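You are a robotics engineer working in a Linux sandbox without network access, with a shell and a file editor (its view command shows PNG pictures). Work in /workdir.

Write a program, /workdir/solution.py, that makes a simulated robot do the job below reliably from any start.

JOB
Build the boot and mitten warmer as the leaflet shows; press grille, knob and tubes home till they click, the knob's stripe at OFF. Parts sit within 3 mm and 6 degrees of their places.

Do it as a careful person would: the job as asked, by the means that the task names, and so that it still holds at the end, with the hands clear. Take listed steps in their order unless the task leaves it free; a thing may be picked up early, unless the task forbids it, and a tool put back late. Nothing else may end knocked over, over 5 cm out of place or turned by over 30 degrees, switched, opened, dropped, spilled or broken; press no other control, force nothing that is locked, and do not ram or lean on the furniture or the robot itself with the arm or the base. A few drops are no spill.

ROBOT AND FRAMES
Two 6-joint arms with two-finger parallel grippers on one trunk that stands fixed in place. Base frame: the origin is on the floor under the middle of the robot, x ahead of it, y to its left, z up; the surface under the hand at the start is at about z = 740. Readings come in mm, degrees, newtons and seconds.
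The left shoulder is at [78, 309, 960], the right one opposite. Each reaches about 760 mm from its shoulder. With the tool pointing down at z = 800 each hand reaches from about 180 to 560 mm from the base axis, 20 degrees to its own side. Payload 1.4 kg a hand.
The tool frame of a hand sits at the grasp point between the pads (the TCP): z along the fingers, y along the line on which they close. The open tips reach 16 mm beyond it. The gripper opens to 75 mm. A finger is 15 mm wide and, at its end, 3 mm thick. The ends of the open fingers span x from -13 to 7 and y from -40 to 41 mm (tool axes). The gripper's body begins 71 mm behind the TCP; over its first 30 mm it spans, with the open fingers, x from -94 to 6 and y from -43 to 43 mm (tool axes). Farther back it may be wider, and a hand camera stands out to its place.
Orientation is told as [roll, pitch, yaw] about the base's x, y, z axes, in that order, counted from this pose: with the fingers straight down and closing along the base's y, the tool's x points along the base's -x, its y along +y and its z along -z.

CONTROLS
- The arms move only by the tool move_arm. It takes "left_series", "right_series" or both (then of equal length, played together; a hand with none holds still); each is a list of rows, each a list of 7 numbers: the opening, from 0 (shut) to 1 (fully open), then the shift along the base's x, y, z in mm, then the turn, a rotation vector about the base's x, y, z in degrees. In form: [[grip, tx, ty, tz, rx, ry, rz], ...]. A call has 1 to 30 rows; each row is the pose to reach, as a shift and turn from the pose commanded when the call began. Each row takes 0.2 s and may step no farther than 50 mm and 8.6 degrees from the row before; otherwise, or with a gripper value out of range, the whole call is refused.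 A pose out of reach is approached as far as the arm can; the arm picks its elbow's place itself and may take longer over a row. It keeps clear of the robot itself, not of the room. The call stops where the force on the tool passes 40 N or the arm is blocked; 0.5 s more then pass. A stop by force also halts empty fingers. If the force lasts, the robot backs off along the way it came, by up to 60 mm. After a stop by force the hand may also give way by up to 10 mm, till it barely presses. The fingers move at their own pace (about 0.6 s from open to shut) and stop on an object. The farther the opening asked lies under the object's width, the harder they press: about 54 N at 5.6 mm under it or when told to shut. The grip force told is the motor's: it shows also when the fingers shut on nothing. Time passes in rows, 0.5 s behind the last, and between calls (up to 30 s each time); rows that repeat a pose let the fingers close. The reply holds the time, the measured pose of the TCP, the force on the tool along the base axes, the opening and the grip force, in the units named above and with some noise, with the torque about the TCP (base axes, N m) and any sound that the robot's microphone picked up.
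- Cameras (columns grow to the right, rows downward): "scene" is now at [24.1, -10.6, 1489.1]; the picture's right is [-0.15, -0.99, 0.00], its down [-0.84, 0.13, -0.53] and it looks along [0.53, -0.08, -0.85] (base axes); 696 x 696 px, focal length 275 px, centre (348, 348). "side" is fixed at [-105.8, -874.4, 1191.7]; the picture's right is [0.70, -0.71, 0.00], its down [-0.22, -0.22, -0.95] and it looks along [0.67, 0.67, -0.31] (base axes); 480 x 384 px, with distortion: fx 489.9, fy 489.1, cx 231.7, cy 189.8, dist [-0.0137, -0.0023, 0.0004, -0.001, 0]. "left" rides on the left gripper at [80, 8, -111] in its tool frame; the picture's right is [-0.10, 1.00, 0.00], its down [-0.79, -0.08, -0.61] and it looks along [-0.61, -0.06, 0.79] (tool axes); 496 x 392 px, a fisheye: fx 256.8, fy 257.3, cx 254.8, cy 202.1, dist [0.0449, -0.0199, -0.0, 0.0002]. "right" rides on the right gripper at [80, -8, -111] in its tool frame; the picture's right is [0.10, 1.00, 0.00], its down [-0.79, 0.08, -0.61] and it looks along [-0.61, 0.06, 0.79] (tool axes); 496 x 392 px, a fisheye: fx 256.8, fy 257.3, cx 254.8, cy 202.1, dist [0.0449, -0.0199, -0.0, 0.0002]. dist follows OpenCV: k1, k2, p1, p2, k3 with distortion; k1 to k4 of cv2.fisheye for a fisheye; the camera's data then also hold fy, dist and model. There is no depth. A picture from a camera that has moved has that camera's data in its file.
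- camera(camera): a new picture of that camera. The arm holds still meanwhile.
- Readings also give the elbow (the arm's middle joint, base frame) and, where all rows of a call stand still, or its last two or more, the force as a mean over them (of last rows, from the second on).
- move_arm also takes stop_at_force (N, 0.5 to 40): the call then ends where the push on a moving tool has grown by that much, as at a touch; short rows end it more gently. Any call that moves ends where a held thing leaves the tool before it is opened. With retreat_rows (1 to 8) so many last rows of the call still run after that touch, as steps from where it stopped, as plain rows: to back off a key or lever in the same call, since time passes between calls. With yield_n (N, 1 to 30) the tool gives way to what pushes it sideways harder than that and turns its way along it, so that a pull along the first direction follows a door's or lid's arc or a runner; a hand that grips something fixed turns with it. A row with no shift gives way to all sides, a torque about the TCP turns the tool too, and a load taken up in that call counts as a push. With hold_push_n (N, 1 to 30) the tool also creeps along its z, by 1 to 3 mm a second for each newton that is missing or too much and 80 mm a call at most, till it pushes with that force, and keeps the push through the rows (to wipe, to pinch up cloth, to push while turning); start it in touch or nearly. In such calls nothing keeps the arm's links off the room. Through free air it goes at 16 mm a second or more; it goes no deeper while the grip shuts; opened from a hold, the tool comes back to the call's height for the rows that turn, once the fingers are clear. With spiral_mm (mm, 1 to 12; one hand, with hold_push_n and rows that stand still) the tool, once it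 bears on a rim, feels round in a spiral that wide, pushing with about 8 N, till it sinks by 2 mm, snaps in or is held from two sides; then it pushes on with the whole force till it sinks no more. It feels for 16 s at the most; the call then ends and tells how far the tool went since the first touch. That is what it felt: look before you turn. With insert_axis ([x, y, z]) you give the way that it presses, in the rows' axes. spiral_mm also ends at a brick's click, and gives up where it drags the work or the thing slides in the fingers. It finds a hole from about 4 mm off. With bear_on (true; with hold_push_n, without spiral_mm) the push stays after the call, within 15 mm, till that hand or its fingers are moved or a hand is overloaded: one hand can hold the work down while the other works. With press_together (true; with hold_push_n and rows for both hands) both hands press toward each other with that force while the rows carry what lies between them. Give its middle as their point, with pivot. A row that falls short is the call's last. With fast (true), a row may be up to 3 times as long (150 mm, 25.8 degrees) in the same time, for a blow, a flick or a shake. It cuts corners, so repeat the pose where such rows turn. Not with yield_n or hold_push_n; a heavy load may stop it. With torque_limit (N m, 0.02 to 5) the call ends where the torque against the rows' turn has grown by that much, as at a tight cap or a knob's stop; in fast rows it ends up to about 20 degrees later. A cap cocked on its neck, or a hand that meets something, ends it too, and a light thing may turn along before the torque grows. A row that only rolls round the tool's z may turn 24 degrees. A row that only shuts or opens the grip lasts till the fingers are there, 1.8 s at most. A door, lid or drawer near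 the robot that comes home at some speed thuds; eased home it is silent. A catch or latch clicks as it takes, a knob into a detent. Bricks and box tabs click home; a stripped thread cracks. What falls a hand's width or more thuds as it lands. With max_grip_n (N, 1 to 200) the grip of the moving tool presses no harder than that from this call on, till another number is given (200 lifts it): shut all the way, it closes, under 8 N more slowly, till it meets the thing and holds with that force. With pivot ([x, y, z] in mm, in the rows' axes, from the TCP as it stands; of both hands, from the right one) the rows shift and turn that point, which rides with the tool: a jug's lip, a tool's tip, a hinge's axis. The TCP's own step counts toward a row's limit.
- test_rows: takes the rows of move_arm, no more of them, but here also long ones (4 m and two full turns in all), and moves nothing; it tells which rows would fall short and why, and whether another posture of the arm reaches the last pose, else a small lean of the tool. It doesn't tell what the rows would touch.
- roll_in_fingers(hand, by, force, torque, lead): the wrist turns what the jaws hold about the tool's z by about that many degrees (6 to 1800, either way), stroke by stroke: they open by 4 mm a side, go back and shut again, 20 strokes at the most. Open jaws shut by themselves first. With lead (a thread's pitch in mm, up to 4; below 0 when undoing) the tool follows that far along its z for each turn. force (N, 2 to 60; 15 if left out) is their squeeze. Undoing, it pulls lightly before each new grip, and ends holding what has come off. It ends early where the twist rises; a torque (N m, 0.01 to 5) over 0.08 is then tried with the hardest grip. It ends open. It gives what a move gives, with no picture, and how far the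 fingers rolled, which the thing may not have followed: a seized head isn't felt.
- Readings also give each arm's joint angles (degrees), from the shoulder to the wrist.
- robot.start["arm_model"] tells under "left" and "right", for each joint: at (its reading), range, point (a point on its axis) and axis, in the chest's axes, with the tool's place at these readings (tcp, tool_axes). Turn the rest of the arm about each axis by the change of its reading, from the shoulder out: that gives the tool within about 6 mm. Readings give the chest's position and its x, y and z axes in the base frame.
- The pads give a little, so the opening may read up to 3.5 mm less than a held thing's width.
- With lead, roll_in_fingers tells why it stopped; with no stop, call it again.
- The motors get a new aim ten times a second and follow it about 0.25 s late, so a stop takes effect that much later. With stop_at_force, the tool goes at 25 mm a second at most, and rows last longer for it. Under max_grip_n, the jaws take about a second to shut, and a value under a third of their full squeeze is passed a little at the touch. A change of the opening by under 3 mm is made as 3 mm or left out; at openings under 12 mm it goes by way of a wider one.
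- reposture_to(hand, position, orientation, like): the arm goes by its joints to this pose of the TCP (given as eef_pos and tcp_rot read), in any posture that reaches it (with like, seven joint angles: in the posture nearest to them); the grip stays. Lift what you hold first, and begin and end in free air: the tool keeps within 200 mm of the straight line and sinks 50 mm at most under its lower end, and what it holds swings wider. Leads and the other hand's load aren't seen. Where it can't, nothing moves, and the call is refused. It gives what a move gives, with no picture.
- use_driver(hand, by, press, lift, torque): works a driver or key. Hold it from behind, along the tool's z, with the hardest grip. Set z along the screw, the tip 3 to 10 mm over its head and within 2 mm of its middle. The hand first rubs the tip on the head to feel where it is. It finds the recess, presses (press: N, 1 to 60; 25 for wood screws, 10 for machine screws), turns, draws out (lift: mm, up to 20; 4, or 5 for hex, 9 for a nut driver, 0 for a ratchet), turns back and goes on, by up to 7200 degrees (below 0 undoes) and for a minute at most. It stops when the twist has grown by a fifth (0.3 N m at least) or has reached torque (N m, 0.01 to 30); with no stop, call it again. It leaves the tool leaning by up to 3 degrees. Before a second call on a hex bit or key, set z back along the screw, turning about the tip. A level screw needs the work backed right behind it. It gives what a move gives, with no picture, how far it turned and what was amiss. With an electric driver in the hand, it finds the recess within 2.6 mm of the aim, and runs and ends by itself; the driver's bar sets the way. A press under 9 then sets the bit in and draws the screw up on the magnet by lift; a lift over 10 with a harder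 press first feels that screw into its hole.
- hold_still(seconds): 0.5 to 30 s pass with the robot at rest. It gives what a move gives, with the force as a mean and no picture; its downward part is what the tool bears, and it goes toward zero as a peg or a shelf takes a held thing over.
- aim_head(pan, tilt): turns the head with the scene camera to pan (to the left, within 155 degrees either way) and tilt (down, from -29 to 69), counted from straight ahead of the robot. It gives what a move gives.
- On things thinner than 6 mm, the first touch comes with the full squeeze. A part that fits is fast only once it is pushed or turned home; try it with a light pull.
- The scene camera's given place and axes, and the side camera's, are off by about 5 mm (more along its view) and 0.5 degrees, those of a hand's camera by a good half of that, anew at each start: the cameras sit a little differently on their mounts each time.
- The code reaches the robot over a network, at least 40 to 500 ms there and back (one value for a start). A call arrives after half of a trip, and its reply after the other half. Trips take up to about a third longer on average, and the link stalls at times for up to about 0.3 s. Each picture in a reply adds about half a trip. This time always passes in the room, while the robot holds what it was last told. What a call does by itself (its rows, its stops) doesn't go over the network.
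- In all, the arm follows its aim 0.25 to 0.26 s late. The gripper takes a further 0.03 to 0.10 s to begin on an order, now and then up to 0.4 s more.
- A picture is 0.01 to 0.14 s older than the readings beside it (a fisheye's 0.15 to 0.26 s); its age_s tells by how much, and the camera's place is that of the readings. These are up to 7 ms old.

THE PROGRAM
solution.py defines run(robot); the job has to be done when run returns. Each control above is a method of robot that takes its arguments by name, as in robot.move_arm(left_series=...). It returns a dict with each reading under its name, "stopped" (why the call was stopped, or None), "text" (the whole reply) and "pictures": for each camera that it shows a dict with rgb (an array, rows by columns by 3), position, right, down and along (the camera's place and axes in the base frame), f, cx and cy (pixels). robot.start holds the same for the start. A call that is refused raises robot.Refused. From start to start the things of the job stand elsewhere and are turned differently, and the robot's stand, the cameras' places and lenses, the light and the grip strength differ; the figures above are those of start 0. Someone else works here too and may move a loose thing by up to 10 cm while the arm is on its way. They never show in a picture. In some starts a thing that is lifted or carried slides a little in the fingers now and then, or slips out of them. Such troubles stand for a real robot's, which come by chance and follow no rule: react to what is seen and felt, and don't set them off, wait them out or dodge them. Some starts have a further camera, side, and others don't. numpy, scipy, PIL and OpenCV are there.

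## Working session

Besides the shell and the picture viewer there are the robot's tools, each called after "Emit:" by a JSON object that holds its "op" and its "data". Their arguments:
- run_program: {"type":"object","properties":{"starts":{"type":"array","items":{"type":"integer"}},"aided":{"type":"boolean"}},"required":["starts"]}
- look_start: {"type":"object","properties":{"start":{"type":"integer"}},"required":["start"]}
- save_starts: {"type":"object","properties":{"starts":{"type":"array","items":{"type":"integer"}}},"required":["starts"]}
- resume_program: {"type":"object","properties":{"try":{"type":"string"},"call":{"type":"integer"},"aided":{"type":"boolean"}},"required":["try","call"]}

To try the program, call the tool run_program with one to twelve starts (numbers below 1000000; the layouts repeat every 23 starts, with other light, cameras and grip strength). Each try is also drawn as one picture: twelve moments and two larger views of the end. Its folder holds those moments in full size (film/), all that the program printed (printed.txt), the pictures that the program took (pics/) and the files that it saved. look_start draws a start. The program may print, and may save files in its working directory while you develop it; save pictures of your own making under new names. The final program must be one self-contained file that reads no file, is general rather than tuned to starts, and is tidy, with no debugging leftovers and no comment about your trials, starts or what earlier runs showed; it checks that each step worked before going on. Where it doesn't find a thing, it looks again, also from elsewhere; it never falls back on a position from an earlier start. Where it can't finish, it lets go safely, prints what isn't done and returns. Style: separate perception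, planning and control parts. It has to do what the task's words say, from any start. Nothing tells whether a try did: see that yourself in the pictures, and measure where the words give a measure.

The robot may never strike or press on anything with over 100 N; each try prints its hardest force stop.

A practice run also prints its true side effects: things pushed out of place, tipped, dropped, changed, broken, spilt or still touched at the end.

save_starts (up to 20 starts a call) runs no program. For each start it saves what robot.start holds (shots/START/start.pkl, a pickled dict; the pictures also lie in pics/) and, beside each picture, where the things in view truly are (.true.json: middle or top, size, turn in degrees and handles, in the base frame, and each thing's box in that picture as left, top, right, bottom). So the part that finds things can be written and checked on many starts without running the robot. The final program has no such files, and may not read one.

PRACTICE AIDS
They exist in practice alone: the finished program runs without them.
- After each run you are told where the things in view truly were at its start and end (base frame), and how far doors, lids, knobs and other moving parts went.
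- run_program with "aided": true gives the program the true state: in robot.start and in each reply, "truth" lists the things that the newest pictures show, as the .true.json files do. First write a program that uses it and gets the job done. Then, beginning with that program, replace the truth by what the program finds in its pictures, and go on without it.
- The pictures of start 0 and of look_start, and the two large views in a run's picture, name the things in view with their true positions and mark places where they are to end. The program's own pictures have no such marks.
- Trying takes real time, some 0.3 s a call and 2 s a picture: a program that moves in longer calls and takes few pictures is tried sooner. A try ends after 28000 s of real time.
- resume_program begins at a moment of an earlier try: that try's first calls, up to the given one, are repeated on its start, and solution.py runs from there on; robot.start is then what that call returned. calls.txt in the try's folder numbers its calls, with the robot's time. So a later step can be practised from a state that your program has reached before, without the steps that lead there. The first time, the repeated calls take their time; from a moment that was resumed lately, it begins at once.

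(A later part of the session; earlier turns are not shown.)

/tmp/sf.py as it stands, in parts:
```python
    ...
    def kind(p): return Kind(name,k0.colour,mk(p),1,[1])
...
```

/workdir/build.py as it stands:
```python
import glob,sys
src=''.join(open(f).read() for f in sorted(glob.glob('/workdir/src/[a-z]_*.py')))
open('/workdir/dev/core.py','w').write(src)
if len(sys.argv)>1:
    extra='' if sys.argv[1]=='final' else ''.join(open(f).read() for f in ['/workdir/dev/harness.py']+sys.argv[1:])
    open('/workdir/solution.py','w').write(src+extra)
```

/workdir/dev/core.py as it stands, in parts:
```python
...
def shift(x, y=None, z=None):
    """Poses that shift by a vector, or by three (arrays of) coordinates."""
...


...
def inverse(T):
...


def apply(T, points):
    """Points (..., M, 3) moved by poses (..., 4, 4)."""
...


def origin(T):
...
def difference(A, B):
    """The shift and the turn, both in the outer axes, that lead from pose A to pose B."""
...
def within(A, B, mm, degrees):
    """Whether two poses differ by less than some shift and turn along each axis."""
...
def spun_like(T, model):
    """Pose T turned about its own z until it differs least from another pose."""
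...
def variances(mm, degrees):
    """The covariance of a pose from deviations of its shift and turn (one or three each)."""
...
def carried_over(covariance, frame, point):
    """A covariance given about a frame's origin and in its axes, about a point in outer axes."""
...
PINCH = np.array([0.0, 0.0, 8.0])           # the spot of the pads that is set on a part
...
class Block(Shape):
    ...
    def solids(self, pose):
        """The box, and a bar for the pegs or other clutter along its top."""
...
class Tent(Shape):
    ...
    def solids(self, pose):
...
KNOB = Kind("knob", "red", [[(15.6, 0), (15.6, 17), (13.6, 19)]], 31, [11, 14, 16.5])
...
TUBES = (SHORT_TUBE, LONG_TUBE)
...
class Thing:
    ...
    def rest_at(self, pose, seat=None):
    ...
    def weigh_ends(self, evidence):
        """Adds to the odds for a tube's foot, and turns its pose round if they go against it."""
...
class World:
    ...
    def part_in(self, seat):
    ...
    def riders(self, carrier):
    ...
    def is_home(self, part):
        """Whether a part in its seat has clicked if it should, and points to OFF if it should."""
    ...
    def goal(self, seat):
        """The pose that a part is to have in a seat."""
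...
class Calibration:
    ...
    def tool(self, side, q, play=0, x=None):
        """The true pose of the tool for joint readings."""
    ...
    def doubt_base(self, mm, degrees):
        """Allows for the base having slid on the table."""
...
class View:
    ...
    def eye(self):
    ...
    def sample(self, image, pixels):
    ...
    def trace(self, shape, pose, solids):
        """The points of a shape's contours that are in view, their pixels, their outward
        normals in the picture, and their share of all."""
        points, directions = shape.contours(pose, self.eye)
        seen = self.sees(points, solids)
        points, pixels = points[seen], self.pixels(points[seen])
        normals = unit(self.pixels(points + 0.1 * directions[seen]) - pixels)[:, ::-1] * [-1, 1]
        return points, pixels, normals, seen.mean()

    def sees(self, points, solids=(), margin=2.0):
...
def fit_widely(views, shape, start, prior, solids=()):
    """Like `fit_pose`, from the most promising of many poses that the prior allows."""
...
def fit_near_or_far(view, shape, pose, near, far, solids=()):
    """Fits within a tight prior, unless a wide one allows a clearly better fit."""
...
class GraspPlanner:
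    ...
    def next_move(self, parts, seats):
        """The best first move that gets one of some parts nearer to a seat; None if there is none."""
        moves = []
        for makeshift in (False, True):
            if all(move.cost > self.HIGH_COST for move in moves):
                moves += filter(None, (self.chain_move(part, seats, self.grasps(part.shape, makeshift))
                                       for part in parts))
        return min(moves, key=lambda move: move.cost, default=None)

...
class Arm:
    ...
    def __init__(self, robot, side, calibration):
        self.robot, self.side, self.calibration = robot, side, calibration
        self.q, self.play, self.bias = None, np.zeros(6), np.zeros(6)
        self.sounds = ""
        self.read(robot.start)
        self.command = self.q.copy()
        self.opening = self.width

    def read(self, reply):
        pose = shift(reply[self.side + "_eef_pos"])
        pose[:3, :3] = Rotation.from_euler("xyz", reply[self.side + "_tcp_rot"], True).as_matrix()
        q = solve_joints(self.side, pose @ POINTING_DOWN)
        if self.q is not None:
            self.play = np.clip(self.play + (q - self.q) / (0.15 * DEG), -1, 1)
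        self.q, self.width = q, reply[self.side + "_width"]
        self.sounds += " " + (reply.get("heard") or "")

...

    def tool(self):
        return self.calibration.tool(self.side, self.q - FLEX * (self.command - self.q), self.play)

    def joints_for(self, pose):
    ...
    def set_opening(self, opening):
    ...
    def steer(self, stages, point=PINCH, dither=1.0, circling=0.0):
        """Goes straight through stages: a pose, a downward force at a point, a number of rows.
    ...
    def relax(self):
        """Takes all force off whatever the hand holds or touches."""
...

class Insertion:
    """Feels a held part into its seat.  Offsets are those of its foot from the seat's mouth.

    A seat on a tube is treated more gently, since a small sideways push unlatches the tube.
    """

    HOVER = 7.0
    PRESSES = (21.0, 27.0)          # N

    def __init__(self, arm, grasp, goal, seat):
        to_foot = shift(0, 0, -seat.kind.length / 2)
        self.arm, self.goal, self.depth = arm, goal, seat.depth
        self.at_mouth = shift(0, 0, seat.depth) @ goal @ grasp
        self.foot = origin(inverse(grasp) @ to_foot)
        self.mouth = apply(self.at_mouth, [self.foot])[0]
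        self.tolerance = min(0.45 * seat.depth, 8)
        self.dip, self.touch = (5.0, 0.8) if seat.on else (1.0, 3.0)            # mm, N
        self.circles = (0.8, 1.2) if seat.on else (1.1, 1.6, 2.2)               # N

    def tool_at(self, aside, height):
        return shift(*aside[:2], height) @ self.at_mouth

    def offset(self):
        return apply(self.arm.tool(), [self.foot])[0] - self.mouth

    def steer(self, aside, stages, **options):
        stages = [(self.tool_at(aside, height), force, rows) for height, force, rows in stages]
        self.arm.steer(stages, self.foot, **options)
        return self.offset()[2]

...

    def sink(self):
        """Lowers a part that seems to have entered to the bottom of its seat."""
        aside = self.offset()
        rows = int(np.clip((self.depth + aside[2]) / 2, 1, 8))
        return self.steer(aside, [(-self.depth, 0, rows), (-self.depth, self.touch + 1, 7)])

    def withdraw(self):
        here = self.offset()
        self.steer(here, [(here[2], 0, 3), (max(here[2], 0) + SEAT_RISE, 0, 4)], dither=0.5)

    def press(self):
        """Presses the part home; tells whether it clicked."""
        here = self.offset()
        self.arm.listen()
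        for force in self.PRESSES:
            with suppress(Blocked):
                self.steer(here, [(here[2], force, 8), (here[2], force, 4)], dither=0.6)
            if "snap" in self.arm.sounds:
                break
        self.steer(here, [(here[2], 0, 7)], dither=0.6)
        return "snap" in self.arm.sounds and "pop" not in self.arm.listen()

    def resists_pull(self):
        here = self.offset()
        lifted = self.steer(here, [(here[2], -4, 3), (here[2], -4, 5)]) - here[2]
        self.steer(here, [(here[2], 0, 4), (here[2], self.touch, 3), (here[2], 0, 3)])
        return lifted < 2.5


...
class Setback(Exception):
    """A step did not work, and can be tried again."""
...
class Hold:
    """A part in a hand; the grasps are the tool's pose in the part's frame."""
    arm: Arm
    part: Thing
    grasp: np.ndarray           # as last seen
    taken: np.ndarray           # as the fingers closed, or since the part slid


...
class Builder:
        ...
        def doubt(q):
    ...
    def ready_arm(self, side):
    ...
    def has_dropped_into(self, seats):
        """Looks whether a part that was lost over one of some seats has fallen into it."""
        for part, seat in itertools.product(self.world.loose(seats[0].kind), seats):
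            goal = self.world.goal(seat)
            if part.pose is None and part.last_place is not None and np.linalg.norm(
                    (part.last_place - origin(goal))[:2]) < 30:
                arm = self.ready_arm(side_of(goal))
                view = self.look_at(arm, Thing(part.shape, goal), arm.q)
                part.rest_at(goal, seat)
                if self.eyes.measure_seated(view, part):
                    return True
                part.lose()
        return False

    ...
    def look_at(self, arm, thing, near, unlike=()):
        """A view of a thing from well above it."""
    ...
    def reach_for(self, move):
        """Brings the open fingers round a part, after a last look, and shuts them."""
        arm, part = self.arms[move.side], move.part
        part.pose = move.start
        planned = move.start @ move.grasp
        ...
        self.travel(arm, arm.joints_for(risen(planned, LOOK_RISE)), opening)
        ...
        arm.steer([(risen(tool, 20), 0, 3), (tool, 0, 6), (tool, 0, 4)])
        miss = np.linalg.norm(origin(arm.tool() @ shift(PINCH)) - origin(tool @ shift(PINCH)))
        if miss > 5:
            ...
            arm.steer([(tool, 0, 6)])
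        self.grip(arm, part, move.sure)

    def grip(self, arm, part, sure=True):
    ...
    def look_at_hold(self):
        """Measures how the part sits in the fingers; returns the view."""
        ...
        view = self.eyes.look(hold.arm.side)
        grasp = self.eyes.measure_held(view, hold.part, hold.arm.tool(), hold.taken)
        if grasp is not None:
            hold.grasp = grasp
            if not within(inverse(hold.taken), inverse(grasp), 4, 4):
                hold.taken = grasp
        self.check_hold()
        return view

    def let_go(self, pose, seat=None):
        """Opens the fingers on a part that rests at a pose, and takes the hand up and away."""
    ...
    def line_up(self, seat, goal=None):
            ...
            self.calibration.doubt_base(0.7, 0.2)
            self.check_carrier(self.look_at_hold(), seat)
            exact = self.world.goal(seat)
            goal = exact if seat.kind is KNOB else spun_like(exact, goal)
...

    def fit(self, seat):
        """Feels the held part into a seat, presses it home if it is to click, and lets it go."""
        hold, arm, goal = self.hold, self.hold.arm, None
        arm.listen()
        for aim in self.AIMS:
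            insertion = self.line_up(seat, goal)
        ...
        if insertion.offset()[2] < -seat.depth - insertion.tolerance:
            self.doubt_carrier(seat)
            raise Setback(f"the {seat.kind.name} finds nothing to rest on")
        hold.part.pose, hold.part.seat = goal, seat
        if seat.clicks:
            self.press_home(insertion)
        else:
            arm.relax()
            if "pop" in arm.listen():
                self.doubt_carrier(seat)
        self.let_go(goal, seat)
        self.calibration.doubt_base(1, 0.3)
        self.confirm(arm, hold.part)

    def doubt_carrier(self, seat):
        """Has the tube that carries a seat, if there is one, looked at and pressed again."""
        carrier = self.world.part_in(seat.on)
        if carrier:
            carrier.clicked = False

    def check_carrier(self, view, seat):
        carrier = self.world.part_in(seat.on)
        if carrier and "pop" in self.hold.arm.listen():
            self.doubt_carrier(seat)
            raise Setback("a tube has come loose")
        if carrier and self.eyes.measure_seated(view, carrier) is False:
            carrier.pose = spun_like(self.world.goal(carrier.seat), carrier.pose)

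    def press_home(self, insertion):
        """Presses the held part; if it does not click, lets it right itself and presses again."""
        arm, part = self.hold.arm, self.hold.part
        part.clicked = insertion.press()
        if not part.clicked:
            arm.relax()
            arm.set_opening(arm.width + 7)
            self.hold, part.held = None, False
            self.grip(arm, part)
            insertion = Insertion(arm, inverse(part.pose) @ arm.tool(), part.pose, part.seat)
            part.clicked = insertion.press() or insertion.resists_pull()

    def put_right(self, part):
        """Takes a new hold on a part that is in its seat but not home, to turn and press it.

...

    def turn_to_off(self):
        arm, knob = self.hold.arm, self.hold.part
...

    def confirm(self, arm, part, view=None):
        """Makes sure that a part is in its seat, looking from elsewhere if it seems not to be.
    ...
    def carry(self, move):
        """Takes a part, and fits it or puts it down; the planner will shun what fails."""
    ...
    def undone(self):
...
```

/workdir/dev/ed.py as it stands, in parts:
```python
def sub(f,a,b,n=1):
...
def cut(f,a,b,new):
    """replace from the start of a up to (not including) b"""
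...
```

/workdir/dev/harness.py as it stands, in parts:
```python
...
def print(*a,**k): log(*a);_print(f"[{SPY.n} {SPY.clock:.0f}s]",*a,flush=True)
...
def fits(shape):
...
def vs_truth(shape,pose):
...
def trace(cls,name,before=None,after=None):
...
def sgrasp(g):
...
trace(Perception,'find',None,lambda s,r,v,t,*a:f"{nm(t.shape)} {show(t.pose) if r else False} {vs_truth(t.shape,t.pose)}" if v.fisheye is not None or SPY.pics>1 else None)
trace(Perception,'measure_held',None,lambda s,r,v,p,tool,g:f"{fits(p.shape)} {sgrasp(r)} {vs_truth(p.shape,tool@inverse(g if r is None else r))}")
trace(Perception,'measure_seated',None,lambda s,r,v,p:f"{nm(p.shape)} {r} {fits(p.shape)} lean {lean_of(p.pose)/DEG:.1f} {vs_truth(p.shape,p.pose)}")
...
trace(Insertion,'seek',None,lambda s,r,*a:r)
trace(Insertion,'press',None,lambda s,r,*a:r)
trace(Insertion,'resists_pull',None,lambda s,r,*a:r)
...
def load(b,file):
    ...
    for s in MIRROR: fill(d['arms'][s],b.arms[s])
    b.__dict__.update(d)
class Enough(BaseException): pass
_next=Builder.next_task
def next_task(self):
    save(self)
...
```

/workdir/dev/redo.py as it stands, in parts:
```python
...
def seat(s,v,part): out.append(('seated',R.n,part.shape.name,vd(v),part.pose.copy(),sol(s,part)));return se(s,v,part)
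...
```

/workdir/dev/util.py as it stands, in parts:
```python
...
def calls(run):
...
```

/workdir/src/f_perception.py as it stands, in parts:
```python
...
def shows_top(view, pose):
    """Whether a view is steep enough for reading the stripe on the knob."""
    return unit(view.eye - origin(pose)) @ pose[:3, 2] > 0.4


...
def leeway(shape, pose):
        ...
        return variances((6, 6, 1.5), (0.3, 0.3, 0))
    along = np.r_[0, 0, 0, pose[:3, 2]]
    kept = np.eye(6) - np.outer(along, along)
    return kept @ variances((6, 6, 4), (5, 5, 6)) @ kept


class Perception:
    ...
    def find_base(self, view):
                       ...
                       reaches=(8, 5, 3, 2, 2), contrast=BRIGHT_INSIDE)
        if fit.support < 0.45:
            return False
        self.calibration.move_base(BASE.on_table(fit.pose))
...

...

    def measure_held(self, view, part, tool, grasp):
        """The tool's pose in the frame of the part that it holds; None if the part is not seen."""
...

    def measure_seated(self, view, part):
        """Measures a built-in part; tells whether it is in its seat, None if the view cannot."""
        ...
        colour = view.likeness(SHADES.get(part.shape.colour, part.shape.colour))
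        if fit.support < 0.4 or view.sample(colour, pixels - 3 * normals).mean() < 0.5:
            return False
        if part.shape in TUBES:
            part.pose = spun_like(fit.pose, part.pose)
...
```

```bash
cd /workdir; cat src/a_geometry.py | sed -n 1,130p; cat src/d_calibration.py
```

```text
"""Builds the boot and mitten warmer with a two-armed robot.

Parts of this file: geometry, the models of robot and kit, calibration, perception,
planning, control, and the job itself.  Lengths are in mm, angles in radians unless a
name says degrees, and a pose is a 4 x 4 matrix.
"""
import itertools
from contextlib import suppress
from dataclasses import dataclass
from functools import cache, cached_property, partial

import cv2
import numpy as np
from scipy.spatial.transform import Rotation

# ======================================================================================
# Geometry
# ======================================================================================

UP = np.array([0.0, 0.0, 1.0])
DEG = np.pi / 180


def unit(v):
    v = np.asarray(v, float)
    return v / (np.linalg.norm(v, axis=-1, keepdims=True) + 1e-12)


def turn(axis, angle):
    """Poses that turn about coordinate axis 0, 1 or 2; the angle may be an array."""
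    angle = np.asarray(angle, float)
    i, j = (axis + 1) % 3, (axis + 2) % 3
    T = np.zeros(angle.shape + (4, 4))
    T[..., axis, axis] = T[..., 3, 3] = 1
    T[..., i, i] = T[..., j, j] = np.cos(angle)
    T[..., j, i] = np.sin(angle)
    T[..., i, j] = -np.sin(angle)
    return T


def shift(x, y=None, z=None):
    """Poses that shift by a vector, or by three (arrays of) coordinates."""
    v = np.asarray(x, float) if y is None else np.stack(np.broadcast_arrays(x, y, z), -1)
    T = np.zeros(v.shape[:-1] + (4, 4)) + np.eye(4)
    T[..., :3, 3] = v
    return T


def twist(x):
    """Poses from six numbers: a shift and a rotation vector."""
    x = np.asarray(x, float)
    T = shift(x[..., :3])
    turns = Rotation.from_rotvec(x[..., 3:].reshape(-1, 3)).as_matrix()
    T[..., :3, :3] = turns.reshape(x.shape[:-1] + (3, 3))
    return T


def untwist(T):
    turns = Rotation.from_matrix(T[..., :3, :3].reshape(-1, 3, 3)).as_rotvec()
    return np.concatenate([T[..., :3, 3], turns.reshape(T.shape[:-2] + (3,))], -1)


def inverse(T):
    out = np.zeros_like(T)
    out[..., :3, :3] = np.swapaxes(T[..., :3, :3], -1, -2)
    out[..., :3, 3] = -(out[..., :3, :3] @ T[..., :3, 3:])[..., 0]
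    out[..., 3, 3] = 1
    return out


def apply(T, points):
    """Points (..., M, 3) moved by poses (..., 4, 4)."""
    return np.asarray(points, float) @ np.swapaxes(T[..., :3, :3], -1, -2) + T[..., None, :3, 3]


def origin(T):
    return T[..., :3, 3]


def heading_of(T):
    return np.arctan2(T[..., 1, 0], T[..., 0, 0])


def lean_of(T):
    """The angle between a pose's z axis and the vertical."""
    return np.arccos(np.clip(T[..., 2, 2], -1, 1))


def wrap(angle):
    return (angle + np.pi) % (2 * np.pi) - np.pi


def difference(A, B):
    """The shift and the turn, both in the outer axes, that lead from pose A to pose B."""
    d = untwist(B @ inverse(A))
    d[..., :3] = origin(B) - origin(A)
    return d


def within(A, B, mm, degrees):
    """Whether two poses differ by less than some shift and turn along each axis."""
    return (np.abs(difference(A, B)) < np.repeat([mm, degrees * DEG], 3)).all()


def displaced(T, d):
    """Pose T shifted and turned about its own origin, in the outer axes."""
    out = twist(d) @ T
    out[..., :3, 3] = origin(T) + np.asarray(d)[..., :3]
    return out


def between(A, B, shares):
    return displaced(A, np.asarray(shares, float)[:, None] * difference(A, B))


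def aligned(T, axis):
    """Pose T turned by the least about its origin so that its z points along an axis."""
    swing = np.cross(T[:3, 2], unit(axis))
    angle = np.arctan2(np.linalg.norm(swing), T[:3, 2] @ unit(axis))
    about = unit(swing) if np.linalg.norm(swing) > 1e-6 else T[:3, 0]
    return displaced(T, np.r_[0, 0, 0, about * angle])


def spun_like(T, model):
    """Pose T turned about its own z until it differs least from another pose."""
    return shift(origin(T) - origin(model)) @ aligned(model, T[:3, 2])


def variances(mm, degrees):
    """The covariance of a pose from deviations of its shift and turn (one or three each)."""


# ======================================================================================
# Calibration: where arms, cameras and base truly are
# ======================================================================================

def spread(mm, degrees):
    return np.sqrt(np.diag(variances(mm, degrees)))


class Calibration:
    """A Kalman filter for the errors of both arms and of the cameras, and for the base's pose.

    The world is the frame in which the table is level and the base stood where the head
    camera first saw it.  Methods that take a state `x` also take a stack of states.
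    """

    ARM_ERRORS = {
        "mount": spread(9, 1.3),
        "offset": np.full(6, 2.0) * DEG,
        "sag": np.array([0, 0.05, 0.08, 0.15, 0.15, 0.15]) * DEG,         # per N m
        "play": np.array([0.1, 0.02, 0.02, 0.05, 0.05, 0.05]) * DEG,
        "tool": spread(1.5, 0.3),
        "camera": spread(2.5, 0.35),
        "wander": spread(0.5, 0.12),               # what is left over, and changes with posture
    }
    USUAL_SAG = np.array([0, 0.04, 0.1, 0.2, 0.2, 0]) * DEG
    USUAL_PLAY = np.array([-0.13, 0, 0, 0, 0, 0]) * DEG

    def __init__(self):
        blocks = {(side, name): size for side in MIRROR for name, size in self.ARM_ERRORS.items()}
        blocks.update(scene=spread(6, 0.6), base=spread(0, 0))
        self.at = {key: slice(6 * k, 6 * k + 6) for k, key in enumerate(blocks)}
        self.x = np.zeros(6 * len(blocks))
        self.P = np.diag(np.concatenate(list(blocks.values())) ** 2)
        self.first_base = np.eye(4)
        self.last_posture = {side: np.zeros(6) for side in MIRROR}

    def error(self, key, x=None):
        return (self.x if x is None else x)[..., self.at[key]]

    def base(self, x=None):
        return displaced(self.first_base, self.error("base", x))

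    def joint_errors(self, side, q, play, x=None):
        return (self.error((side, "offset"), x)
                + (self.error((side, "sag"), x) + self.USUAL_SAG) * gravity_torques(side, q)
                + (self.error((side, "play"), x) + self.USUAL_PLAY) * play)

    def ends(self, side, x=None):
        """The corrections that come before and after the arm's nominal chain."""
        centre = shift(shoulder(side))
        return (centre @ twist(self.error((side, "mount"), x)) @ inverse(centre),
                twist(self.error((side, "tool"), x) + self.error((side, "wander"), x)))

    def tool(self, side, q, play=0, x=None):
        """The true pose of the tool for joint readings."""
        before, after = self.ends(side, x)
        return before @ forward(side, q + self.joint_errors(side, q, play, x)) @ after

    def joints(self, side, T, play=0):
        """The joint readings at which the tool truly has a pose."""
        before, after = self.ends(side)
        q = solve_joints(side, inverse(before) @ T @ inverse(after))
        return q - self.joint_errors(side, q, play)

    def link_balls(self, side, q):
        centres, radii = link_balls(side, q + self.joint_errors(side, q, 0))
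        return apply(self.ends(side)[0], centres), radii

    def hand_camera(self, side, q, play, x=None):
        mount = nominal_camera(side) @ twist(self.error((side, "camera"), x))
        return self.tool(side, q, play, x) @ mount

    def scene_camera(self, told, x=None):
        return told @ twist(self.error("scene", x))

    def doubt_base(self, mm, degrees):
        """Allows for the base having slid on the table."""
        self.P[self.at["base"], self.at["base"]] += variances((mm, mm, 0), (0, 0, degrees))

    def move_base(self, pose):
        """Takes the base to have been put down near a new pose."""
        self.first_base = pose
        self.x[self.at["base"]] = 0
        self.P[self.at["base"], :] = self.P[:, self.at["base"]] = 0

    def note_posture(self, side, q):
        """Forgets as much of the arm's wandering error as it has moved since the last picture."""
        kept = np.exp(-np.abs(q - self.last_posture[side]).max() / (20 * DEG))
        self.last_posture[side] = q
        at = self.at[side, "wander"]
        self.x[at] *= kept
        self.P[at, :] *= kept
        self.P[:, at] *= kept
        self.P[at, at] += (1 - kept ** 2) * np.diag(self.ARM_ERRORS["wander"] ** 2)

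    def linearise(self, appears, x):
        """A predicted pose at state x, and how it changes with the state."""
        poses = appears(np.vstack([x, x + 1e-4 * np.eye(len(x))]))
        return poses[0], difference(poses[0], poses[1:]).T / 1e-4

    def uncertainty(self, appears):
        H = self.linearise(appears, self.x)[1]
        return H @ self.P @ H.T

    def surprise(self, appears, seen, covariance):
        """By how many standard deviations a seen pose differs from what was expected."""
        expected, H = self.linearise(appears, self.x)
        miss = difference(expected, seen)
        return np.sqrt(miss @ np.linalg.solve(H @ self.P @ H.T + covariance, miss))

    def observe(self, appears, seen, covariance):
        """Takes in a seen pose, which the function `appears` predicts from the state."""
        x = self.x
        for _ in range(3):
            expected, H = self.linearise(appears, x)
            gain = self.P @ H.T @ np.linalg.inv(H @ self.P @ H.T + covariance)
            x = self.x + gain @ (difference(expected, seen) + H @ (x - self.x))
        kept = np.eye(len(x)) - gain @ H
        self.x, self.P = x, kept @ self.P @ kept.T + gain @ covariance @ gain.T
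```

```bash
cd /workdir/dev; cat util.py | head -30; python -c "
from util import *
C=calls('024_start62')
for c in C[1:12]: print(c[0], [k for k in c[2] if k not in ('pictures',)][:40] if c[0]!='move_arm' else '')
print(C[384][2]['text'])
" | cut -c1-900 | tail -40
```

```text
import sys,os,pickle,json,glob,time
sys.path.insert(0,'/workdir/dev')
from core import *
np.set_printoptions(precision=2,suppress=True,linewidth=220)
def truth(i):
    th={}
    for f in glob.glob(f'/workdir/shots/{i}/pics/*.true.json'):
        for t in json.load(open(f))['things']: th[(t['name'],tuple(t['centre']))]=t
    return list(th.values())
def tpose(t):
    T=shift(t['centre'])@turn(2,t['yaw']*DEG)
    return T@turn(0,t["tilt"]*DEG) if t['tilt'] else T
def told(c):
    T=shift(c['position']);T[:3,:3]=Rotation.from_matrix(np.array([c['right'],c['down'],c['along']]).T).as_matrix();return T
def rq(r,side): return np.radians(np.array(r[side+'_joint angles'])[[0,1,3,4,5,6]])
def start(i): return pickle.load(open(f'/workdir/shots/{i}/start.pkl','rb'))
def oldlog(f):
    log=pickle.load(open(f,'rb'));last=None;out=[];prev=None
    for kind,side,p,R,r in log:
        if kind in('move','start'): prev=last;last=r
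        else: out.append((side,r['pictures'][side],last,prev))
    return out
def canvas(view,S=2,gamma=.75):
    im=(255*(np.clip(view.rgb,0,255)/255.)**gamma).astype(np.uint8)[:,:,::-1].copy()
    return cv2.resize(im,None,fx=S,fy=S,interpolation=cv2.INTER_CUBIC)
def dots(im,view,P,col,S=2,r=0):
    for u in view.pixels(P):
        if abs(u).max()<3000: cv2.circle(im,tuple(int(v) for v in np.round((u+.5)*S-.5)),r,col,-1)
def tile(ims,cols,out):
    h=max(i.shape[0] for i in ims);w=max(i.shape[1] for i in ims)
move_arm 
move_arm 
camera ['stopped', 'text', 'taken', 'truth']
move_arm 
camera ['stopped', 'text', 'taken', 'truth']
move_arm 
camera ['stopped', 'text', 'taken', 'truth']
move_arm 
camera ['stopped', 'text', 'taken', 'truth']
move_arm 
camera ['stopped', 'text', 'taken', 'truth']
clock: 843.5
left_eef_pos: [210.9, 517.6, 1026.8]
left_tcp_rot: [0.4, -10.1, 55.2]
left_force: [0.3, -0.1, 0.1]
left_torque: [0.02, 0.03, -0.03]
left_width: 48.4
left_gripper_force: 0.1
left_joint angles: [-55.1, -0.3, 0.0, 93.4, 76.9, 90.4, 0.1]
left_elbow: [70.9, 314.9, 1224.0]
right_eef_pos: [668.6, -38.2, 940.3]
right_tcp_rot: [0.7, -54.3, 37.9]
right_force: [-6.0, -2.2, -0.3]
right_torque: [0.02, -0.01, 0.0]
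right_width: 44.5
right_gripper_force: 59.9
right_joint angles: [20.3, 59.7, 0.0, 38.4, 29.0, 75.1, -10.5]
right_elbow: [293.0, -214.1, 1093.0]
right joints allow a turn about the tool's z of: [130.0, -100.0]
chest position: [0.1, -0.1, 959.9]
chest axes: [[1.0, 0.0, 0.0], [0.0, 1.0, 0.0], [0.0, 0.0, 1.0]]
head pan, tilt: [-2.4, 51.7]
heard: pop
stops so far: 4
```

```bash
cd /workdir/dev; cp -r ../src /workdir/dev/src_024; cat > /tmp/e1.py <<'EOF'
from ed import *
sub('a','import itertools\n','import itertools\nimport re\n')
# ---- control
sub('h','''        self.sounds = ""
        self.read(robot.start)''','''        self.sounds = []            # of latches, each with the posture in which it was heard
        self.read(robot.start)''')
cut('h','''        self.sounds += " "''','    def tool(self):','''        self.sounds += [(sound, q) for sound in re.findall("snap|pop", reply.get("heard") or "")]

    def listen(self):
        """The sounds since the last time, each with the place of the hand."""
        sounds, self.sounds = self.sounds, []
        return [(sound, origin(self.calibration.tool(self.side, q))) for sound, q in sounds]

''')
cut('h','class Insertion:','    def tool_at','''class Insertion:
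    """Feels a held part into its seat.  Offsets are those of its foot from the seat's mouth.

    A small sideways push unlatches a tube, so a part that goes on one is not pushed to the
    bottom, but is left to sink the last few mm by its weight.
    """

    HOVER = 7.0
    PRESSES = (21.0, 27.0)          # N

    def __init__(self, arm, grasp, goal, seat):
        to_foot = shift(0, 0, -seat.kind.length / 2)
        self.arm, self.goal, self.depth = arm, goal, seat.depth
        self.at_mouth = shift(0, 0, seat.depth) @ goal @ grasp
        self.foot = origin(inverse(grasp) @ to_foot)
        self.mouth = apply(self.at_mouth, [self.foot])[0]
        self.tolerance = min(0.45 * seat.depth, 8)
        self.dip, self.touch = (4.5, 0.0) if seat.on else (1.0, 3.0)            # mm, N
        self.circles = (0.8, 1.2) if seat.on else (1.1, 1.6, 2.2)               # N
        self.floor = 4.5 * bool(seat.on) - seat.depth

''')
cut('h','    def sink(self):','    def withdraw','''    def sink(self):
        """Lowers a part that seems to have entered its seat."""
        aside = self.offset()
        rows = int(np.clip((aside[2] - self.floor) / 2, 1, 8))
        return self.steer(aside, [(self.floor, 0, rows), (self.floor, 1.3 * self.touch, 7)])

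''')
cut('h','    def press(self):','    def resists_pull','''    def press(self):
        """Presses harder and harder until something is heard, and eases off."""
        here = self.offset()
        for force in self.PRESSES:
            with suppress(Blocked):
                self.steer(here, [(here[2], force, 8), (here[2], force, 4)], dither=0.6)
            if any(sound == "snap" for sound, _ in self.arm.sounds):
                break
        self.steer(here, [(here[2], 0, 7)], dither=0.6)

''')
# ---- vision
sub('e','''        seen = self.sees(points, solids)
        points, pixels = points[seen]''','''        seen = self.sees(points, solids) & (self.sample(self.rims, self.pixels(points)) < 0.5)
        points, pixels = points[seen]''')
# ---- perception
sub('f','@ pose[:3, 2] > 0.4','@ pose[:3, 2] > 0.5')
sub('f','''    along = np.r_[0, 0, 0, pose[:3, 2]]
    kept = np.eye(6) - np.outer(along, along)
    return kept @ variances((6, 6, 4), (5, 5, 6)) @ kept
''','''    spin, slide = np.r_[0, 0, 0, pose[:3, 2]], np.r_[pose[:3, 2], 0, 0, 0] * 18 * (shape in TUBES)
    kept = np.eye(6) - np.outer(spin, spin)
    return kept @ variances((6, 6, 4), (5, 5, 6)) @ kept + np.outer(slide, slide)
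''')
cut('f','    def measure_held(','        if fit.support < 0.45:\n            return None','''    def measure_held(self, view, part, tool, grasps):
        """The tool's pose in the frame of the part that it holds, found near one of some
        earlier ones; None if the part is not seen."""
        def fit_near(pose):
            near, far = (carried_over(variances((mm, 0.6, mm), (0.7, degrees, 0.7)),
                                      tool @ shift(PINCH), origin(pose))
                         for mm, degrees in ((1.3, 1.5), (6, 7)))
            return fit_near_or_far(view, part.shape, pose, near, far), pose

        fit, pose = max(map(fit_near, tool @ inverse(np.array(grasps))), key=lambda f: f[0].support)
''')
sub('f','''        if fit.support < 0.4 or view.sample(colour, pixels - 3 * normals).mean() < 0.5:
            return False
''','''        if (fit.support < 0.4 or view.sample(colour, pixels - 3 * normals).mean() < 0.5
                or difference(goal, fit.pose)[2] > 3.5):
            return False
''')
s=open('/workdir/src/f_perception.py').read()
s+='''
    def find_stuck(self, view, part, seat):
        """Looks for a part that has stuck on its way into a seat; tells whether it is there."""
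        pose = shift(0, 0, seat.depth / 2) @ self.world.goal(seat)
        fit = fit_widely([view], part.shape, pose, variances((1.5, 1.5, seat.depth / 2), (3, 3, 0)),
                         self.world.solids([part]))
        part.rest_at(spun_like(fit.pose, pose))
        return fit.support > 0.6
'''
open('/workdir/src/f_perception.py','w').write(s)
# ---- job
sub('i','''    grasp: np.ndarray           # as last seen
    taken: np.ndarray           # as the fingers closed, or since the part slid''','''    grasp: np.ndarray           # as last seen
    taken: np.ndarray           # as the fingers closed''')
sub('i','''        grasp = self.eyes.measure_held(view, hold.part, hold.arm.tool(), hold.taken)
        if grasp is not None:
            hold.grasp = grasp
            if not within(inverse(hold.taken), inverse(grasp), 4, 4):
                hold.taken = grasp
''','''        slid = not within(inverse(hold.taken), inverse(hold.grasp), 3, 3)
        grasp = self.eyes.measure_held(view, hold.part, hold.arm.tool(),
                                       [hold.taken] + [hold.grasp] * slid)
        hold.grasp = hold.grasp if grasp is None else grasp
''')
sub('i','''        """Looks whether a part that was lost over one of some seats has fallen into it."""''','''        """Looks whether a part that was lost over one of some seats is in it, if only partly."""''')
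sub('i','''                if self.eyes.measure_seated(view, part):
                    return True
''','''                if self.eyes.measure_seated(view, part) or self.eyes.find_stuck(view, part, seat):
                    return True
''')
cut('i','''        miss = np.linalg.norm(origin(arm.tool() @ shift(PINCH))''','        self.grip(arm, part, move.sure)','''        for limit in (10, 5):
            miss = np.linalg.norm(difference(arm.tool() @ shift(PINCH), tool @ shift(PINCH))[:3])
            if miss > limit:
                raise Setback("something is in the fingers' way")
            if miss > 1.8:
                arm.bias = arm.bias + 0.6 * (arm.joints_for(tool) - arm.q)
                arm.steer([(tool, 0, 6)])
''')
sub('i','''            self.check_carrier(self.look_at_hold(), seat)
''','''            view, carrier = self.look_at_hold(), self.world.part_in(seat.on)
            self.heed_sounds()
            if carrier and self.eyes.measure_seated(view, carrier) is False:
                carrier.clicked = False
                raise Setback(f"the {carrier.shape.name} is not as expected")
''')
sub('i','''        hold, arm, goal = self.hold, self.hold.arm, None
        arm.listen()
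''','''        hold, arm, goal = self.hold, self.hold.arm, None
''')
cut('i','''            self.doubt_carrier(seat)
            raise Setback(f"the {seat.kind.name} finds''','    def turn_to_off','''            raise Setback(f"the {seat.kind.name} finds nothing to rest on")
        hold.part.pose, hold.part.seat = goal, seat
        self.heed_sounds()
        latching = hold.part if seat.clicks else self.world.part_in(seat.on)
        if latching is None:
            arm.relax()
        elif not latching.clicked:
            self.press_home(latching, insertion)
        self.let_go(goal, seat)
        self.calibration.doubt_base(1, 0.3)
        self.confirm(arm, hold.part)

    def heed_sounds(self):
        """Puts each snap and pop down to the latching part under the hand; tells of any.

        A pop that is heard anywhere else puts all tubes in doubt.
        """
        sounds = [sound for arm in self.arms.values() for sound in arm.listen()]
        latching = [part for part in self.world.parts if part.seat and part.seat.clicks]
        for sound, place in sounds:
            under = [part for part in latching if np.linalg.norm((origin(part.pose) - place)[:2]) < 30]
            for part in under or [part for part in latching if part.shape in TUBES and sound == "pop"]:
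                part.clicked = sound == "snap"
        return bool(sounds)

    def press_home(self, part, insertion):
        """Presses a part by the held one, which is the same or rides on it, until it clicks.

        Between presses it is let right itself.  If all stays silent, it may be home already.
        """
        arm, handle, silent = self.hold.arm, self.hold.part, True
        for attempt in range(3):
            if attempt:
                arm.relax()
                arm.set_opening(arm.width + 7)
                self.hold, handle.held = None, False
                self.grip(arm, handle)
                insertion = Insertion(arm, inverse(handle.pose) @ arm.tool(), handle.pose, handle.seat)
            insertion.press()
            silent &= not self.heed_sounds()
            if part.clicked or silent and attempt:
                break
        if silent:
            part.clicked = handle is not part or insertion.resists_pull()

    def put_right(self, part):
        """Takes a new hold on a part that is in its seat but not home, to turn and press it.

        A tube that does not click even so may be upside down, and is taken out again.
        """
        moves = filter(None, map(self.grasp_planner.righting_move, [part] + self.world.riders(part)))
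        move = min(moves, key=lambda move: move.cost, default=None)
        if move is None:
            raise Setback(f"the {part.shape.name} cannot be reached")
        arm, handle = self.ready_arm(move.side), move.part
        self.confirm(arm, part, self.look_at(arm, part, arm.joints_for(move.start @ move.grasp)))
        if self.world.is_home(part):
            return
        self.grasp_planner.failures.append(move.start @ move.grasp)
        self.reach_for(move)
        handle.pose = spun_like(self.world.goal(handle.seat), handle.pose)
        if part.shape is KNOB:
            self.turn_to_off()
        if not part.clicked:
            insertion = Insertion(arm, self.hold.grasp, handle.pose, handle.seat)
            insertion.steer((0, 0), [(insertion.offset()[2], 2, 6)])
            self.press_home(part, insertion)
        self.let_go(handle.pose, handle.seat)
        self.calibration.doubt_base(1, 0.3)
        self.confirm(arm, handle)
        if part.shape in TUBES and not part.clicked and not self.world.riders(part):
            move = self.grasp_planner.next_move([part], [])
            if move:
                self.carry(move)
                part.weigh_ends(-part.foot_odds - 3)
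        if not (part.seat and self.world.is_home(part)):
            raise Setback(f"the {part.shape.name} does not go home")

''')
sub('i','''None if there is none."""
        for step in self.steps:''','''None if there is none."""
        self.heed_sounds()
        for step in self.steps:''')
sub('/workdir/dev/harness.py',"lambda s,r,v,p,tool,g:f\"{fits(p.shape)} {sgrasp(r)} {vs_truth(p.shape,tool@inverse(g if r is None else r))}\"","lambda s,r,v,p,tool,g:f\"{fits(p.shape)} {sgrasp(r)} {vs_truth(p.shape,tool@inverse(g[-1] if r is None else r))}\"")
sub('/workdir/dev/harness.py',"trace(Insertion,'press',None,lambda s,r,*a:r)","trace(Builder,'press_home',None,lambda s,r,p,*a:'press: '+str(p.clicked))\ntrace(Perception,'find_stuck',None,lambda s,r,v,p,*a:f'{r} {fits(p.shape)} {vs_truth(p.shape,p.pose)}')")
sub('/workdir/dev/harness.py',"    b.__dict__.update(d)\n","    b.__dict__.update(d)\n    for a in b.arms.values():\n        if isinstance(a.sounds,str): a.sounds=[]\n")
EOF
python /tmp/e1.py; cd ..; python build.py; cd dev; python smoke.py 024_start62 130
cat > k3.py <<'EOF'
RESUME='/workdir/runs/024_start62/state370.pkl'
STOP_AFTER=lambda b:not b.undone()
_seek=Insertion.seek
def seek(s,aside):
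    r=_seek(s,aside)
    if r and INJECT:
        h=s.offset()
        for d in (2,4,6,9):
            s.steer(h+[d,0,0],[(h[2],0,3),(h[2],0,3)])
            if s.arm.sounds: break
        s.steer(h,[(h[2],0,3),(h[2],0,3)])
    return r
Insertion.seek=seek
INJECT=True
EOF
cd ..; python build.py dev/k3.py
```

```text
agreed up to call 131 undone 10Traceback (most recent call last):
  File "/tmp/e1.py", line 1, in <module>
    from ed import *
ModuleNotFoundError: No module named 'ed'
```

```bash
cd /workdir/dev; PYTHONPATH=. python /tmp/e1.py; cd ..; python build.py; cd dev; python smoke.py 024_start62 130; cd ..; python build.py dev/k3.py
```

```text
agreed up to call 23 undone 13
```

Emit:
{"op": "resume_program", "data": {"try": "024_start62", "call": 370, "aided": true}}

```text
start 62: the program ran to its end; ended at 889 s after 38 calls; force stops 0; side effects: none; picture: runs/025_start62/film.png
truly, at the start (base frame, mm): blower base middle [565.0, -71.0, 773.0], turned 1.0 degrees; fan impeller middle [377.0, 75.0, 753.0], turned 103.0 degrees; charcoal cartridge middle [366.0, -75.0, 760.0], turned -96.0 degrees; charcoal cartridge middle [358.0, -352.0, 760.0], turned 130.0 degrees; boot nozzle middle [435.0, -432.0, 774.0], turned -151.0 degrees; mitten nozzle middle [569.0, -188.0, 779.0], turned -61.0 degrees; mitten nozzle middle [501.0, -212.0, 779.0], turned 30.0 degrees; boot nozzle middle [430.0, -257.0, 774.0], turned -119.0 degrees; long air tube middle [771.0, 236.0, 756.0], turned -58.0 degrees; short air tube middle [548.0, 219.0, 763.0], turned 147.0 degrees; short air tube middle [698.0, 57.0, 756.0], turned 147.0 degrees; long air tube middle [544.0, 269.0, 762.0], turned -104.0 degrees; fan grille middle [443.0,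 365.0, 750.0], turned 98.0 degrees; timer knob middle [721.0, -369.0, 749.0], turned 64.0 degrees; nozzle rack middle [550.0, -370.0, 749.0], turned -90.0 degrees; tube board middle [630.0, 254.0, 753.0], turned -111.0 degrees
truly, at the end (base frame, mm): blower base middle [565.0, -71.0, 773.0], turned 1.0 degrees; fan impeller middle [471.0, -106.0, 788.0], turned 89.0 degrees; charcoal cartridge middle [601.0, -104.0, 795.0], turned -118.0 degrees; charcoal cartridge middle [545.0, -105.0, 795.0], turned 3.0 degrees; boot nozzle middle [675.0, -32.0, 928.0], turned -135.0 degrees; mitten nozzle middle [601.0, -32.0, 886.0], turned -136.0 degrees; mitten nozzle middle [527.0, -33.0, 886.0], turned -44.0 degrees; boot nozzle middle [454.0, -34.0, 927.0], turned -51.0 degrees; long air tube middle [675.0, -31.0, 844.0], turned 56.0 degrees; short air tube middle [527.0, -33.0, 820.0], turned 91.0 degrees; short air tube middle [601.0, -32.0, 820.0], turned 14.0 degrees; long air tube middle [453.0, -34.0, 843.0], turned -15.0 degrees; fan grille middle [470.0, -106.0, 799.0], turned 24.0 degrees; timer knob middle [670.0, -103.0, 805.0], turned 0.0 degrees
[408 888s] UNDONE [] real 149s cpu 2s pics 5
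```

```bash
cd /workdir; cut -c1-190 runs/025_start62/log.txt | grep -v "measure:\|look:"
```

```text
[370   811] supply ======== boot nozzle (real 0s, 0 pics)
[370   811]  next_move: boot nozzle right cost 3.8 sure True from [ 434. -436.  774.] lean 55 roll -0 to (111.0, 38.0) lean 55 hold -0 open 57 
[370   811]  route: right 118 min gap 13 
[372   818]  next_move: boot nozzle right cost 3.8 sure True from [ 434. -435.  775.] lean 55 roll 0 to (111.0, 38.0) lean 55 hold -0 open 57 
[378   832]  grip: width 44.5 at [-0.  -0.   7.2] ax -55.0 0.0 
[380   834]  measure_held: sup 0.84 vis 0.61 moved 1.5mm 0.9d at [-1.5 -0.3  7.7] ax -55.7 0.5 ERR [ 2.2 -1.3  1.8] tilt est 1 true 0 
[380   834]  fit 
[380   834]   route: right 110 min gap 15 
[383   840]   measure_held: sup 0.87 vis 0.61 moved 1.6mm 0.3d at [-1.4  0.   7.9] ax -54.8 0.1 ERR [ 1.2 -1.4 -0.4] tilt est 0 true 0 
[383   840]   measure_seated: long tube True sup 0.92 vis 0.66 moved 2.1mm 0.4d lean 0.4 ERR [ 1.  -2.  -0.7] tilt est 0 true 0 
[385   845]   steer: aim [0. 0.] F 0.0 h -4.5 circ 0 -> [ 0.1  1.1 -4.8] w 44.5 
[386   848]   steer: aim [0.1 1.1] F 0.0 h -12.5 circ 0 -> [ -0.2   1.9 -14.4] w 44.5 
[386   848]   seek: True 
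[387   850]   steer: aim [1.8 1.9] F 0 h -14.4 circ 0 -> [  0.9   2.1 -14.4] w 44.5 
[388   852]   steer: aim [3.8 1.9] F 0 h -14.4 circ 0 -> [  0.6   2.2 -17.1] w 44.5 
[389   854]   TEXT move_arm None pop
[389   854]   steer: aim [5.8 1.9] F 0 h -14.4 circ 0 -> [  1.    2.3 -17.2] w 44.5 
[390   856]   steer: aim [-0.2  1.9] F 0 h -14.4 circ 0 -> [  0.7   2.  -18.3] w 44.5 
[391   859]   TEXT move_arm stopped in row 12 (right hand): the arm was blocked; the commanded pose is now the measured one None
[393   863]   TEXT move_arm stopped in row 10 (right hand): the arm was blocked; the commanded pose is now the measured one None
[395   866]   steer: aim [0.7 2. ] F 0 h -18.3 circ 0 -> [  1.1   2.5 -16.2] w 44.5 
[398   870]   grip: width 44.5 at [ 2.  -0.   7.6] ax -54.7 0.0 
[399   874]   TEXT move_arm stopped in row 12 (right hand): the arm was blocked; the commanded pose is now the measured one None
[401   877]   TEXT move_arm stopped in row 10 (right hand): the arm was blocked; the commanded pose is now the measured one None
[403   880]   steer: aim [ 0. -0.] F 0 h -17.0 circ 0 -> [  0.1   0.2 -16.9] w 44.5 
[403   880]   press_home: press: True 
[405   882]   let_go:  
[406   882]   measure_seated: boot nozzle True sup 0.74 vis 0.75 moved 1.8mm 0.7d lean 0.4 ERR [ 0.8 -1.6 -0.9] tilt est 0 true 0 
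[406   882] clear_hands 
[407   884] route: right 114 min gap 6 
[408   888] UNDONE [] real 149s cpu 2s pics 5
```

```bash
cd /workdir/dev; cat rb.py | head -40; python -c "
from util import *
import pickle
f=open('/workdir/runs/025_start62/calls.pkl','rb');C=[]
try:
    while 1: C.append(pickle.load(f))
except EOFError: pass
for i,c in enumerate(C):
    if 384<=i+370<=404 and c[0]!='camera': r=c[2];print(i+370,c[0],r['right_eef_pos'],r['right_tcp_rot'],r['right_force'],r['right_torque'],r['stopped'],r.get('heard'), np.round(c[1].get('right_series',[[0]])[-1],1))
C=calls('024_start62')
for i in (345,346,347,348,431,432,433,434):
    c=C[i];r=c[2];s='right' if i<400 else 'left';print(i,c[0],r[s+'_eef_pos'],r[s+'_tcp_rot'],r[s+'_force'],r[s+'_torque'],r['stopped'],r.get('heard'), np.round(c[1].get(s+'_series',[[0]])[-1],1))
" | cut -c1-260
```

```text
import sys,os;sys.path.insert(0,'/workdir/dev')
if os.environ.get('OLD'):
    import core_old;sys.modules['core']=core_old
import core
from util import *
def loadstate(f):
    class U(pickle.Unpickler):
        def persistent_load(s,k): return getattr(core,k,None)
    return U(open(f,'rb')).load()
def full(run):
    """replay with the parts as they were believed to be"""
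    S={int(f.split('state')[-1][:-4]):f for f in glob.glob(f'/workdir/runs/{run}/state*.pkl')}
    C=calls(run);r=Stub();r.start=C[0][2];b=Builder(r)
    for n,(name,kw,rep) in enumerate(C[1:],1):
        if name=='camera':
            r.reply=rep;v=b.eyes.look(kw['camera']);yield n,b,kw['camera'],v,rep
        elif isinstance(rep,dict):
            for s in MIRROR:
                if s+'_series' in kw or kw.get('hand')==s: b.arms[s].read(rep);b.arms[s].command=b.arms[s].q
            if rep.get('heard'): b.calibration.doubt_base(1,.3)
        if n in S and b.world.base.pose is not None:
            w=loadstate(S[n])['world'];D=b.world.base.pose@inverse(w.base.pose)
            for p in w.parts+w.fixtures:
                if p.pose is not None: p.pose=D@p.pose
            b.world.parts,b.world.fixtures=w.parts,w.fixtures
if __name__=='__main__':
    L=[];inner=core.fit_pose
    def fp(views,shape,*a,**k):
        f=inner(views,shape,*a,**k)
        if shape is BASE: L.append(f)
        return f
    core.fit_pose=fp;su=Calibration.surprise;SU=[]
    Calibration.surprise=lambda s,*a:SU.append(su(s,*a)) or SU[-1]
    for run in sys.argv[1:]:
        rows=[]
        for n,b,cam,v,rep in full(run):
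            if L: rows.append((n,v.shows_base,L[-1].support,L[-1].visible,SU[-1] if SU else 0))
            L.clear();SU.clear()
        R=np.array(rows,float);print(run,len(R),'sup %.3f surprise %.2f'%(R[:,2].mean(),R[:,4].mean()),' '.join(f"[{r[0]} {'' if r[1] else 'X '}{r[2]:.2f} v{r[3]:.2f} s{r[4]:.1f}]" for r in rows if r[2]<.8 or r[4]>4.5),flush=True)
384 move_arm [670.4, -36.2, 951.8] [1.0, -54.6, 37.6] [-4.3, -2.1, -2.0] [0.0, -0.03, 0.0] None None [ 0.   1.5 -3.6 -3.3 -0.1  0.2  0.1]
385 move_arm [671.8, -36.4, 944.4] [0.4, -55.3, 38.2] [-6.2, -2.5, -1.9] [0.06, -0.06, -0.01] None None [ 0.   1.1 -1.2 -9.1  0.1 -0.3 -0.1]
386 move_arm [671.5, -34.9, 934.3] [0.8, -55.0, 37.8] [4.2, 1.5, 0.1] [0.0, 0.06, 0.01] None None [ 0.   0.2  1.2 -6.9  0.  -0.1  0. ]
387 move_arm [672.5, -34.7, 933.4] [0.8, -54.9, 37.7] [-5.7, -3.0, -2.3] [0.04, 0.01, 0.02] None None [ 0.   1.4  1.4 -2.6 -0.   0.1  0. ]
388 move_arm [672.6, -34.7, 930.9] [1.2, -54.5, 37.5] [-2.0, -0.6, -0.1] [0.0, 0.06, 0.05] None None [ 0.   1.9 -0.1 -0.8 -0.   0.1 -0. ]
389 move_arm [673.3, -34.9, 930.8] [1.4, -54.2, 37.5] [-4.2, -1.2, -0.8] [-0.03, 0.06, 0.03] None pop [ 0.   2.  -0.1  0.   0.   0.   0. ]
390 move_arm [672.3, -34.6, 931.2] [0.4, -54.9, 38.2] [4.0, 1.2, 0.4] [0.03, 0.03, 0.02] None None [ 0.  -5.8 -0.3 -0.1 -0.   0.  -0. ]
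391 move_arm [675.9, -32.8, 941.3] [-0.5, -57.3, 38.8] [-10.0, -3.9, -0.5] [-0.09, -0.01, 0.01] stopped in row 12 (right hand): the arm was blocked; the commanded pose is now the measured one None [   0.  -117.8  -51.6 -188.2  -15.4   34.9   -1.5]
392 reposture_to [674.3, -32.7, 939.8] [-0.2, -56.9, 38.4] [-3.5, -1.2, -1.0] [0.04, -0.08, 0.05] None None [0]
393 move_arm [677.6, -32.3, 931.1] [-0.3, -57.2, 39.0] [-17.3, -7.6, 4.3] [-0.22, 0.11, -0.02] stopped in row 10 (right hand): the arm was blocked; the commanded pose is now the measured one None [   0.  -173.6  -74.5 -229.4  -21.4   48.6   -1.7]
394 reposture_to [677.3, -32.1, 932.8] [-0.3, -57.2, 39.0] [-9.7, -4.5, 0.2] [0.05, -0.05, 0.04] None None [0]
395 move_arm [672.7, -34.7, 931.3] [1.0, -54.9, 37.8] [-7.5, -2.7, -1.5] [0.0, -0.08, 0.03] None None [ 0.  -5.5 -2.5 -1.4 -1.   2.1 -0.4]
396 move_arm [671.9, -34.4, 931.8] [1.0, -54.7, 37.8] [-4.3, -0.7, -1.0] [-0.02, -0.05, 0.0] None None [0.  0.6 0.1 1.7 0.2 0.2 0.2]
397 move_arm [672.3, -34.4, 933.1] [1.0, -54.8, 37.8] [-4.2, -0.7, -1.0] [0.01, -0.02, 0.04] None None [0.7 0.  0.  0.  0.  0.  0. ]
398 move_arm [672.1, -34.4, 933.3] [1.2, -54.8, 37.6] [-4.0, -1.5, -0.3] [0.0, -0.01, -0.01] None None [0. 0. 0. 0. 0. 0. 0.]
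399 move_arm [676.7, -32.2, 945.0] [-0.6, -57.2, 39.4] [-9.5, -3.4, -0.6] [-0.03, -0.06, -0.01] stopped in row 12 (right hand): the arm was blocked; the commanded pose is now the measured one None [   0.  -118.1  -51.1 -181.6  -15.2   35.    -1.7]
400 reposture_to [675.2, -33.0, 941.9] [-0.2, -56.7, 38.9] [4.7, 1.9, -0.4] [0.0, -0.05, 0.04] None None [0]
401 move_arm [679.0, -32.7, 932.6] [-0.3, -56.9, 39.3] [-12.0, -3.8, 1.1] [-0.09, 0.05, -0.04] stopped in row 10 (right hand): the arm was blocked; the commanded pose is now the measured one None [   0.  -171.   -73.1 -229.   -20.8   48.5   -2.2]
402 reposture_to [678.3, -31.8, 935.8] [-0.5, -57.2, 39.5] [11.0, 2.8, 2.7] [-0.09, 0.16, -0.01] None None [0]
403 move_arm [672.1, -34.2, 933.3] [1.2, -54.8, 37.7] [-3.9, -1.0, -1.4] [0.06, -0.05, 0.04] None None [ 0.  -6.8 -1.6  2.  -0.6  2.1 -0.4]
404 move_arm [672.0, -34.6, 933.3] [1.3, -54.8, 37.6] [-2.1, -1.6, 0.2] [-0.03, 0.0, 0.01] None None [0.8 0.  0.  0.  0.  0.  0. ]
345 move_arm [672.3, -28.9, 906.2] [0.2, -52.6, 15.5] [10.0, 3.9, 5.8] [-0.06, 0.13, 0.09] None None [  0.   -3.   -0.1 -30.7  -0.7   1.8   0.1]
346 move_arm [672.1, -31.1, 905.9] [0.3, -52.5, 15.2] [-17.8, -8.5, -3.9] [0.27, -0.59, 0.06] stopped in row 12 (right hand): the arm was blocked; the commanded pose is now the measured one snap [   0.  -106.9  -44.9 -138.2  -12.1   28.3    0.4]
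347 reposture_to [671.8, -31.6, 906.9] [0.3, -52.4, 15.1] [9.5, 4.5, 2.9] [-0.14, 0.43, -0.04] None None [0]
348 move_arm [672.0, -32.1, 906.2] [0.3, -52.0, 15.0] [-14.6, -6.8, -3.6] [-0.07, -0.04, 0.08] None None [ 0.   1.8  1.3  3.1  0.3 -0.2  0.1]
431 move_arm [673.9, -26.8, 841.4] [-4.9, -72.0, -61.2] [7.4, -2.6, 1.5] [0.12, 0.14, -0.05] None None [  0.   -7.6   4.2 -26.1   1.3   3.3   0.5]
432 move_arm [674.6, -25.4, 840.4] [-4.3, -72.5, -61.4] [-16.8, 4.9, 0.1] [-0.67, -0.35, 0.0] stopped in row 11 (left hand): the arm was blocked; the commanded pose is now the measured one snap [   0.  -109.2   51.5 -182.2   15.5   31.1    3.6]
433 reposture_to [674.7, -25.5, 841.8] [-4.2, -72.4, -61.8] [16.1, -4.6, 0.4] [0.54, 0.34, -0.05] None None [0]
434 move_arm [674.5, -26.1, 840.4] [-4.8, -72.0, -61.3] [-21.5, 8.8, 1.9] [-0.46, -0.7, 0.24] None None [ 0.  -0.2 -2.1  2.   0.5  0.6 -0.3]
```

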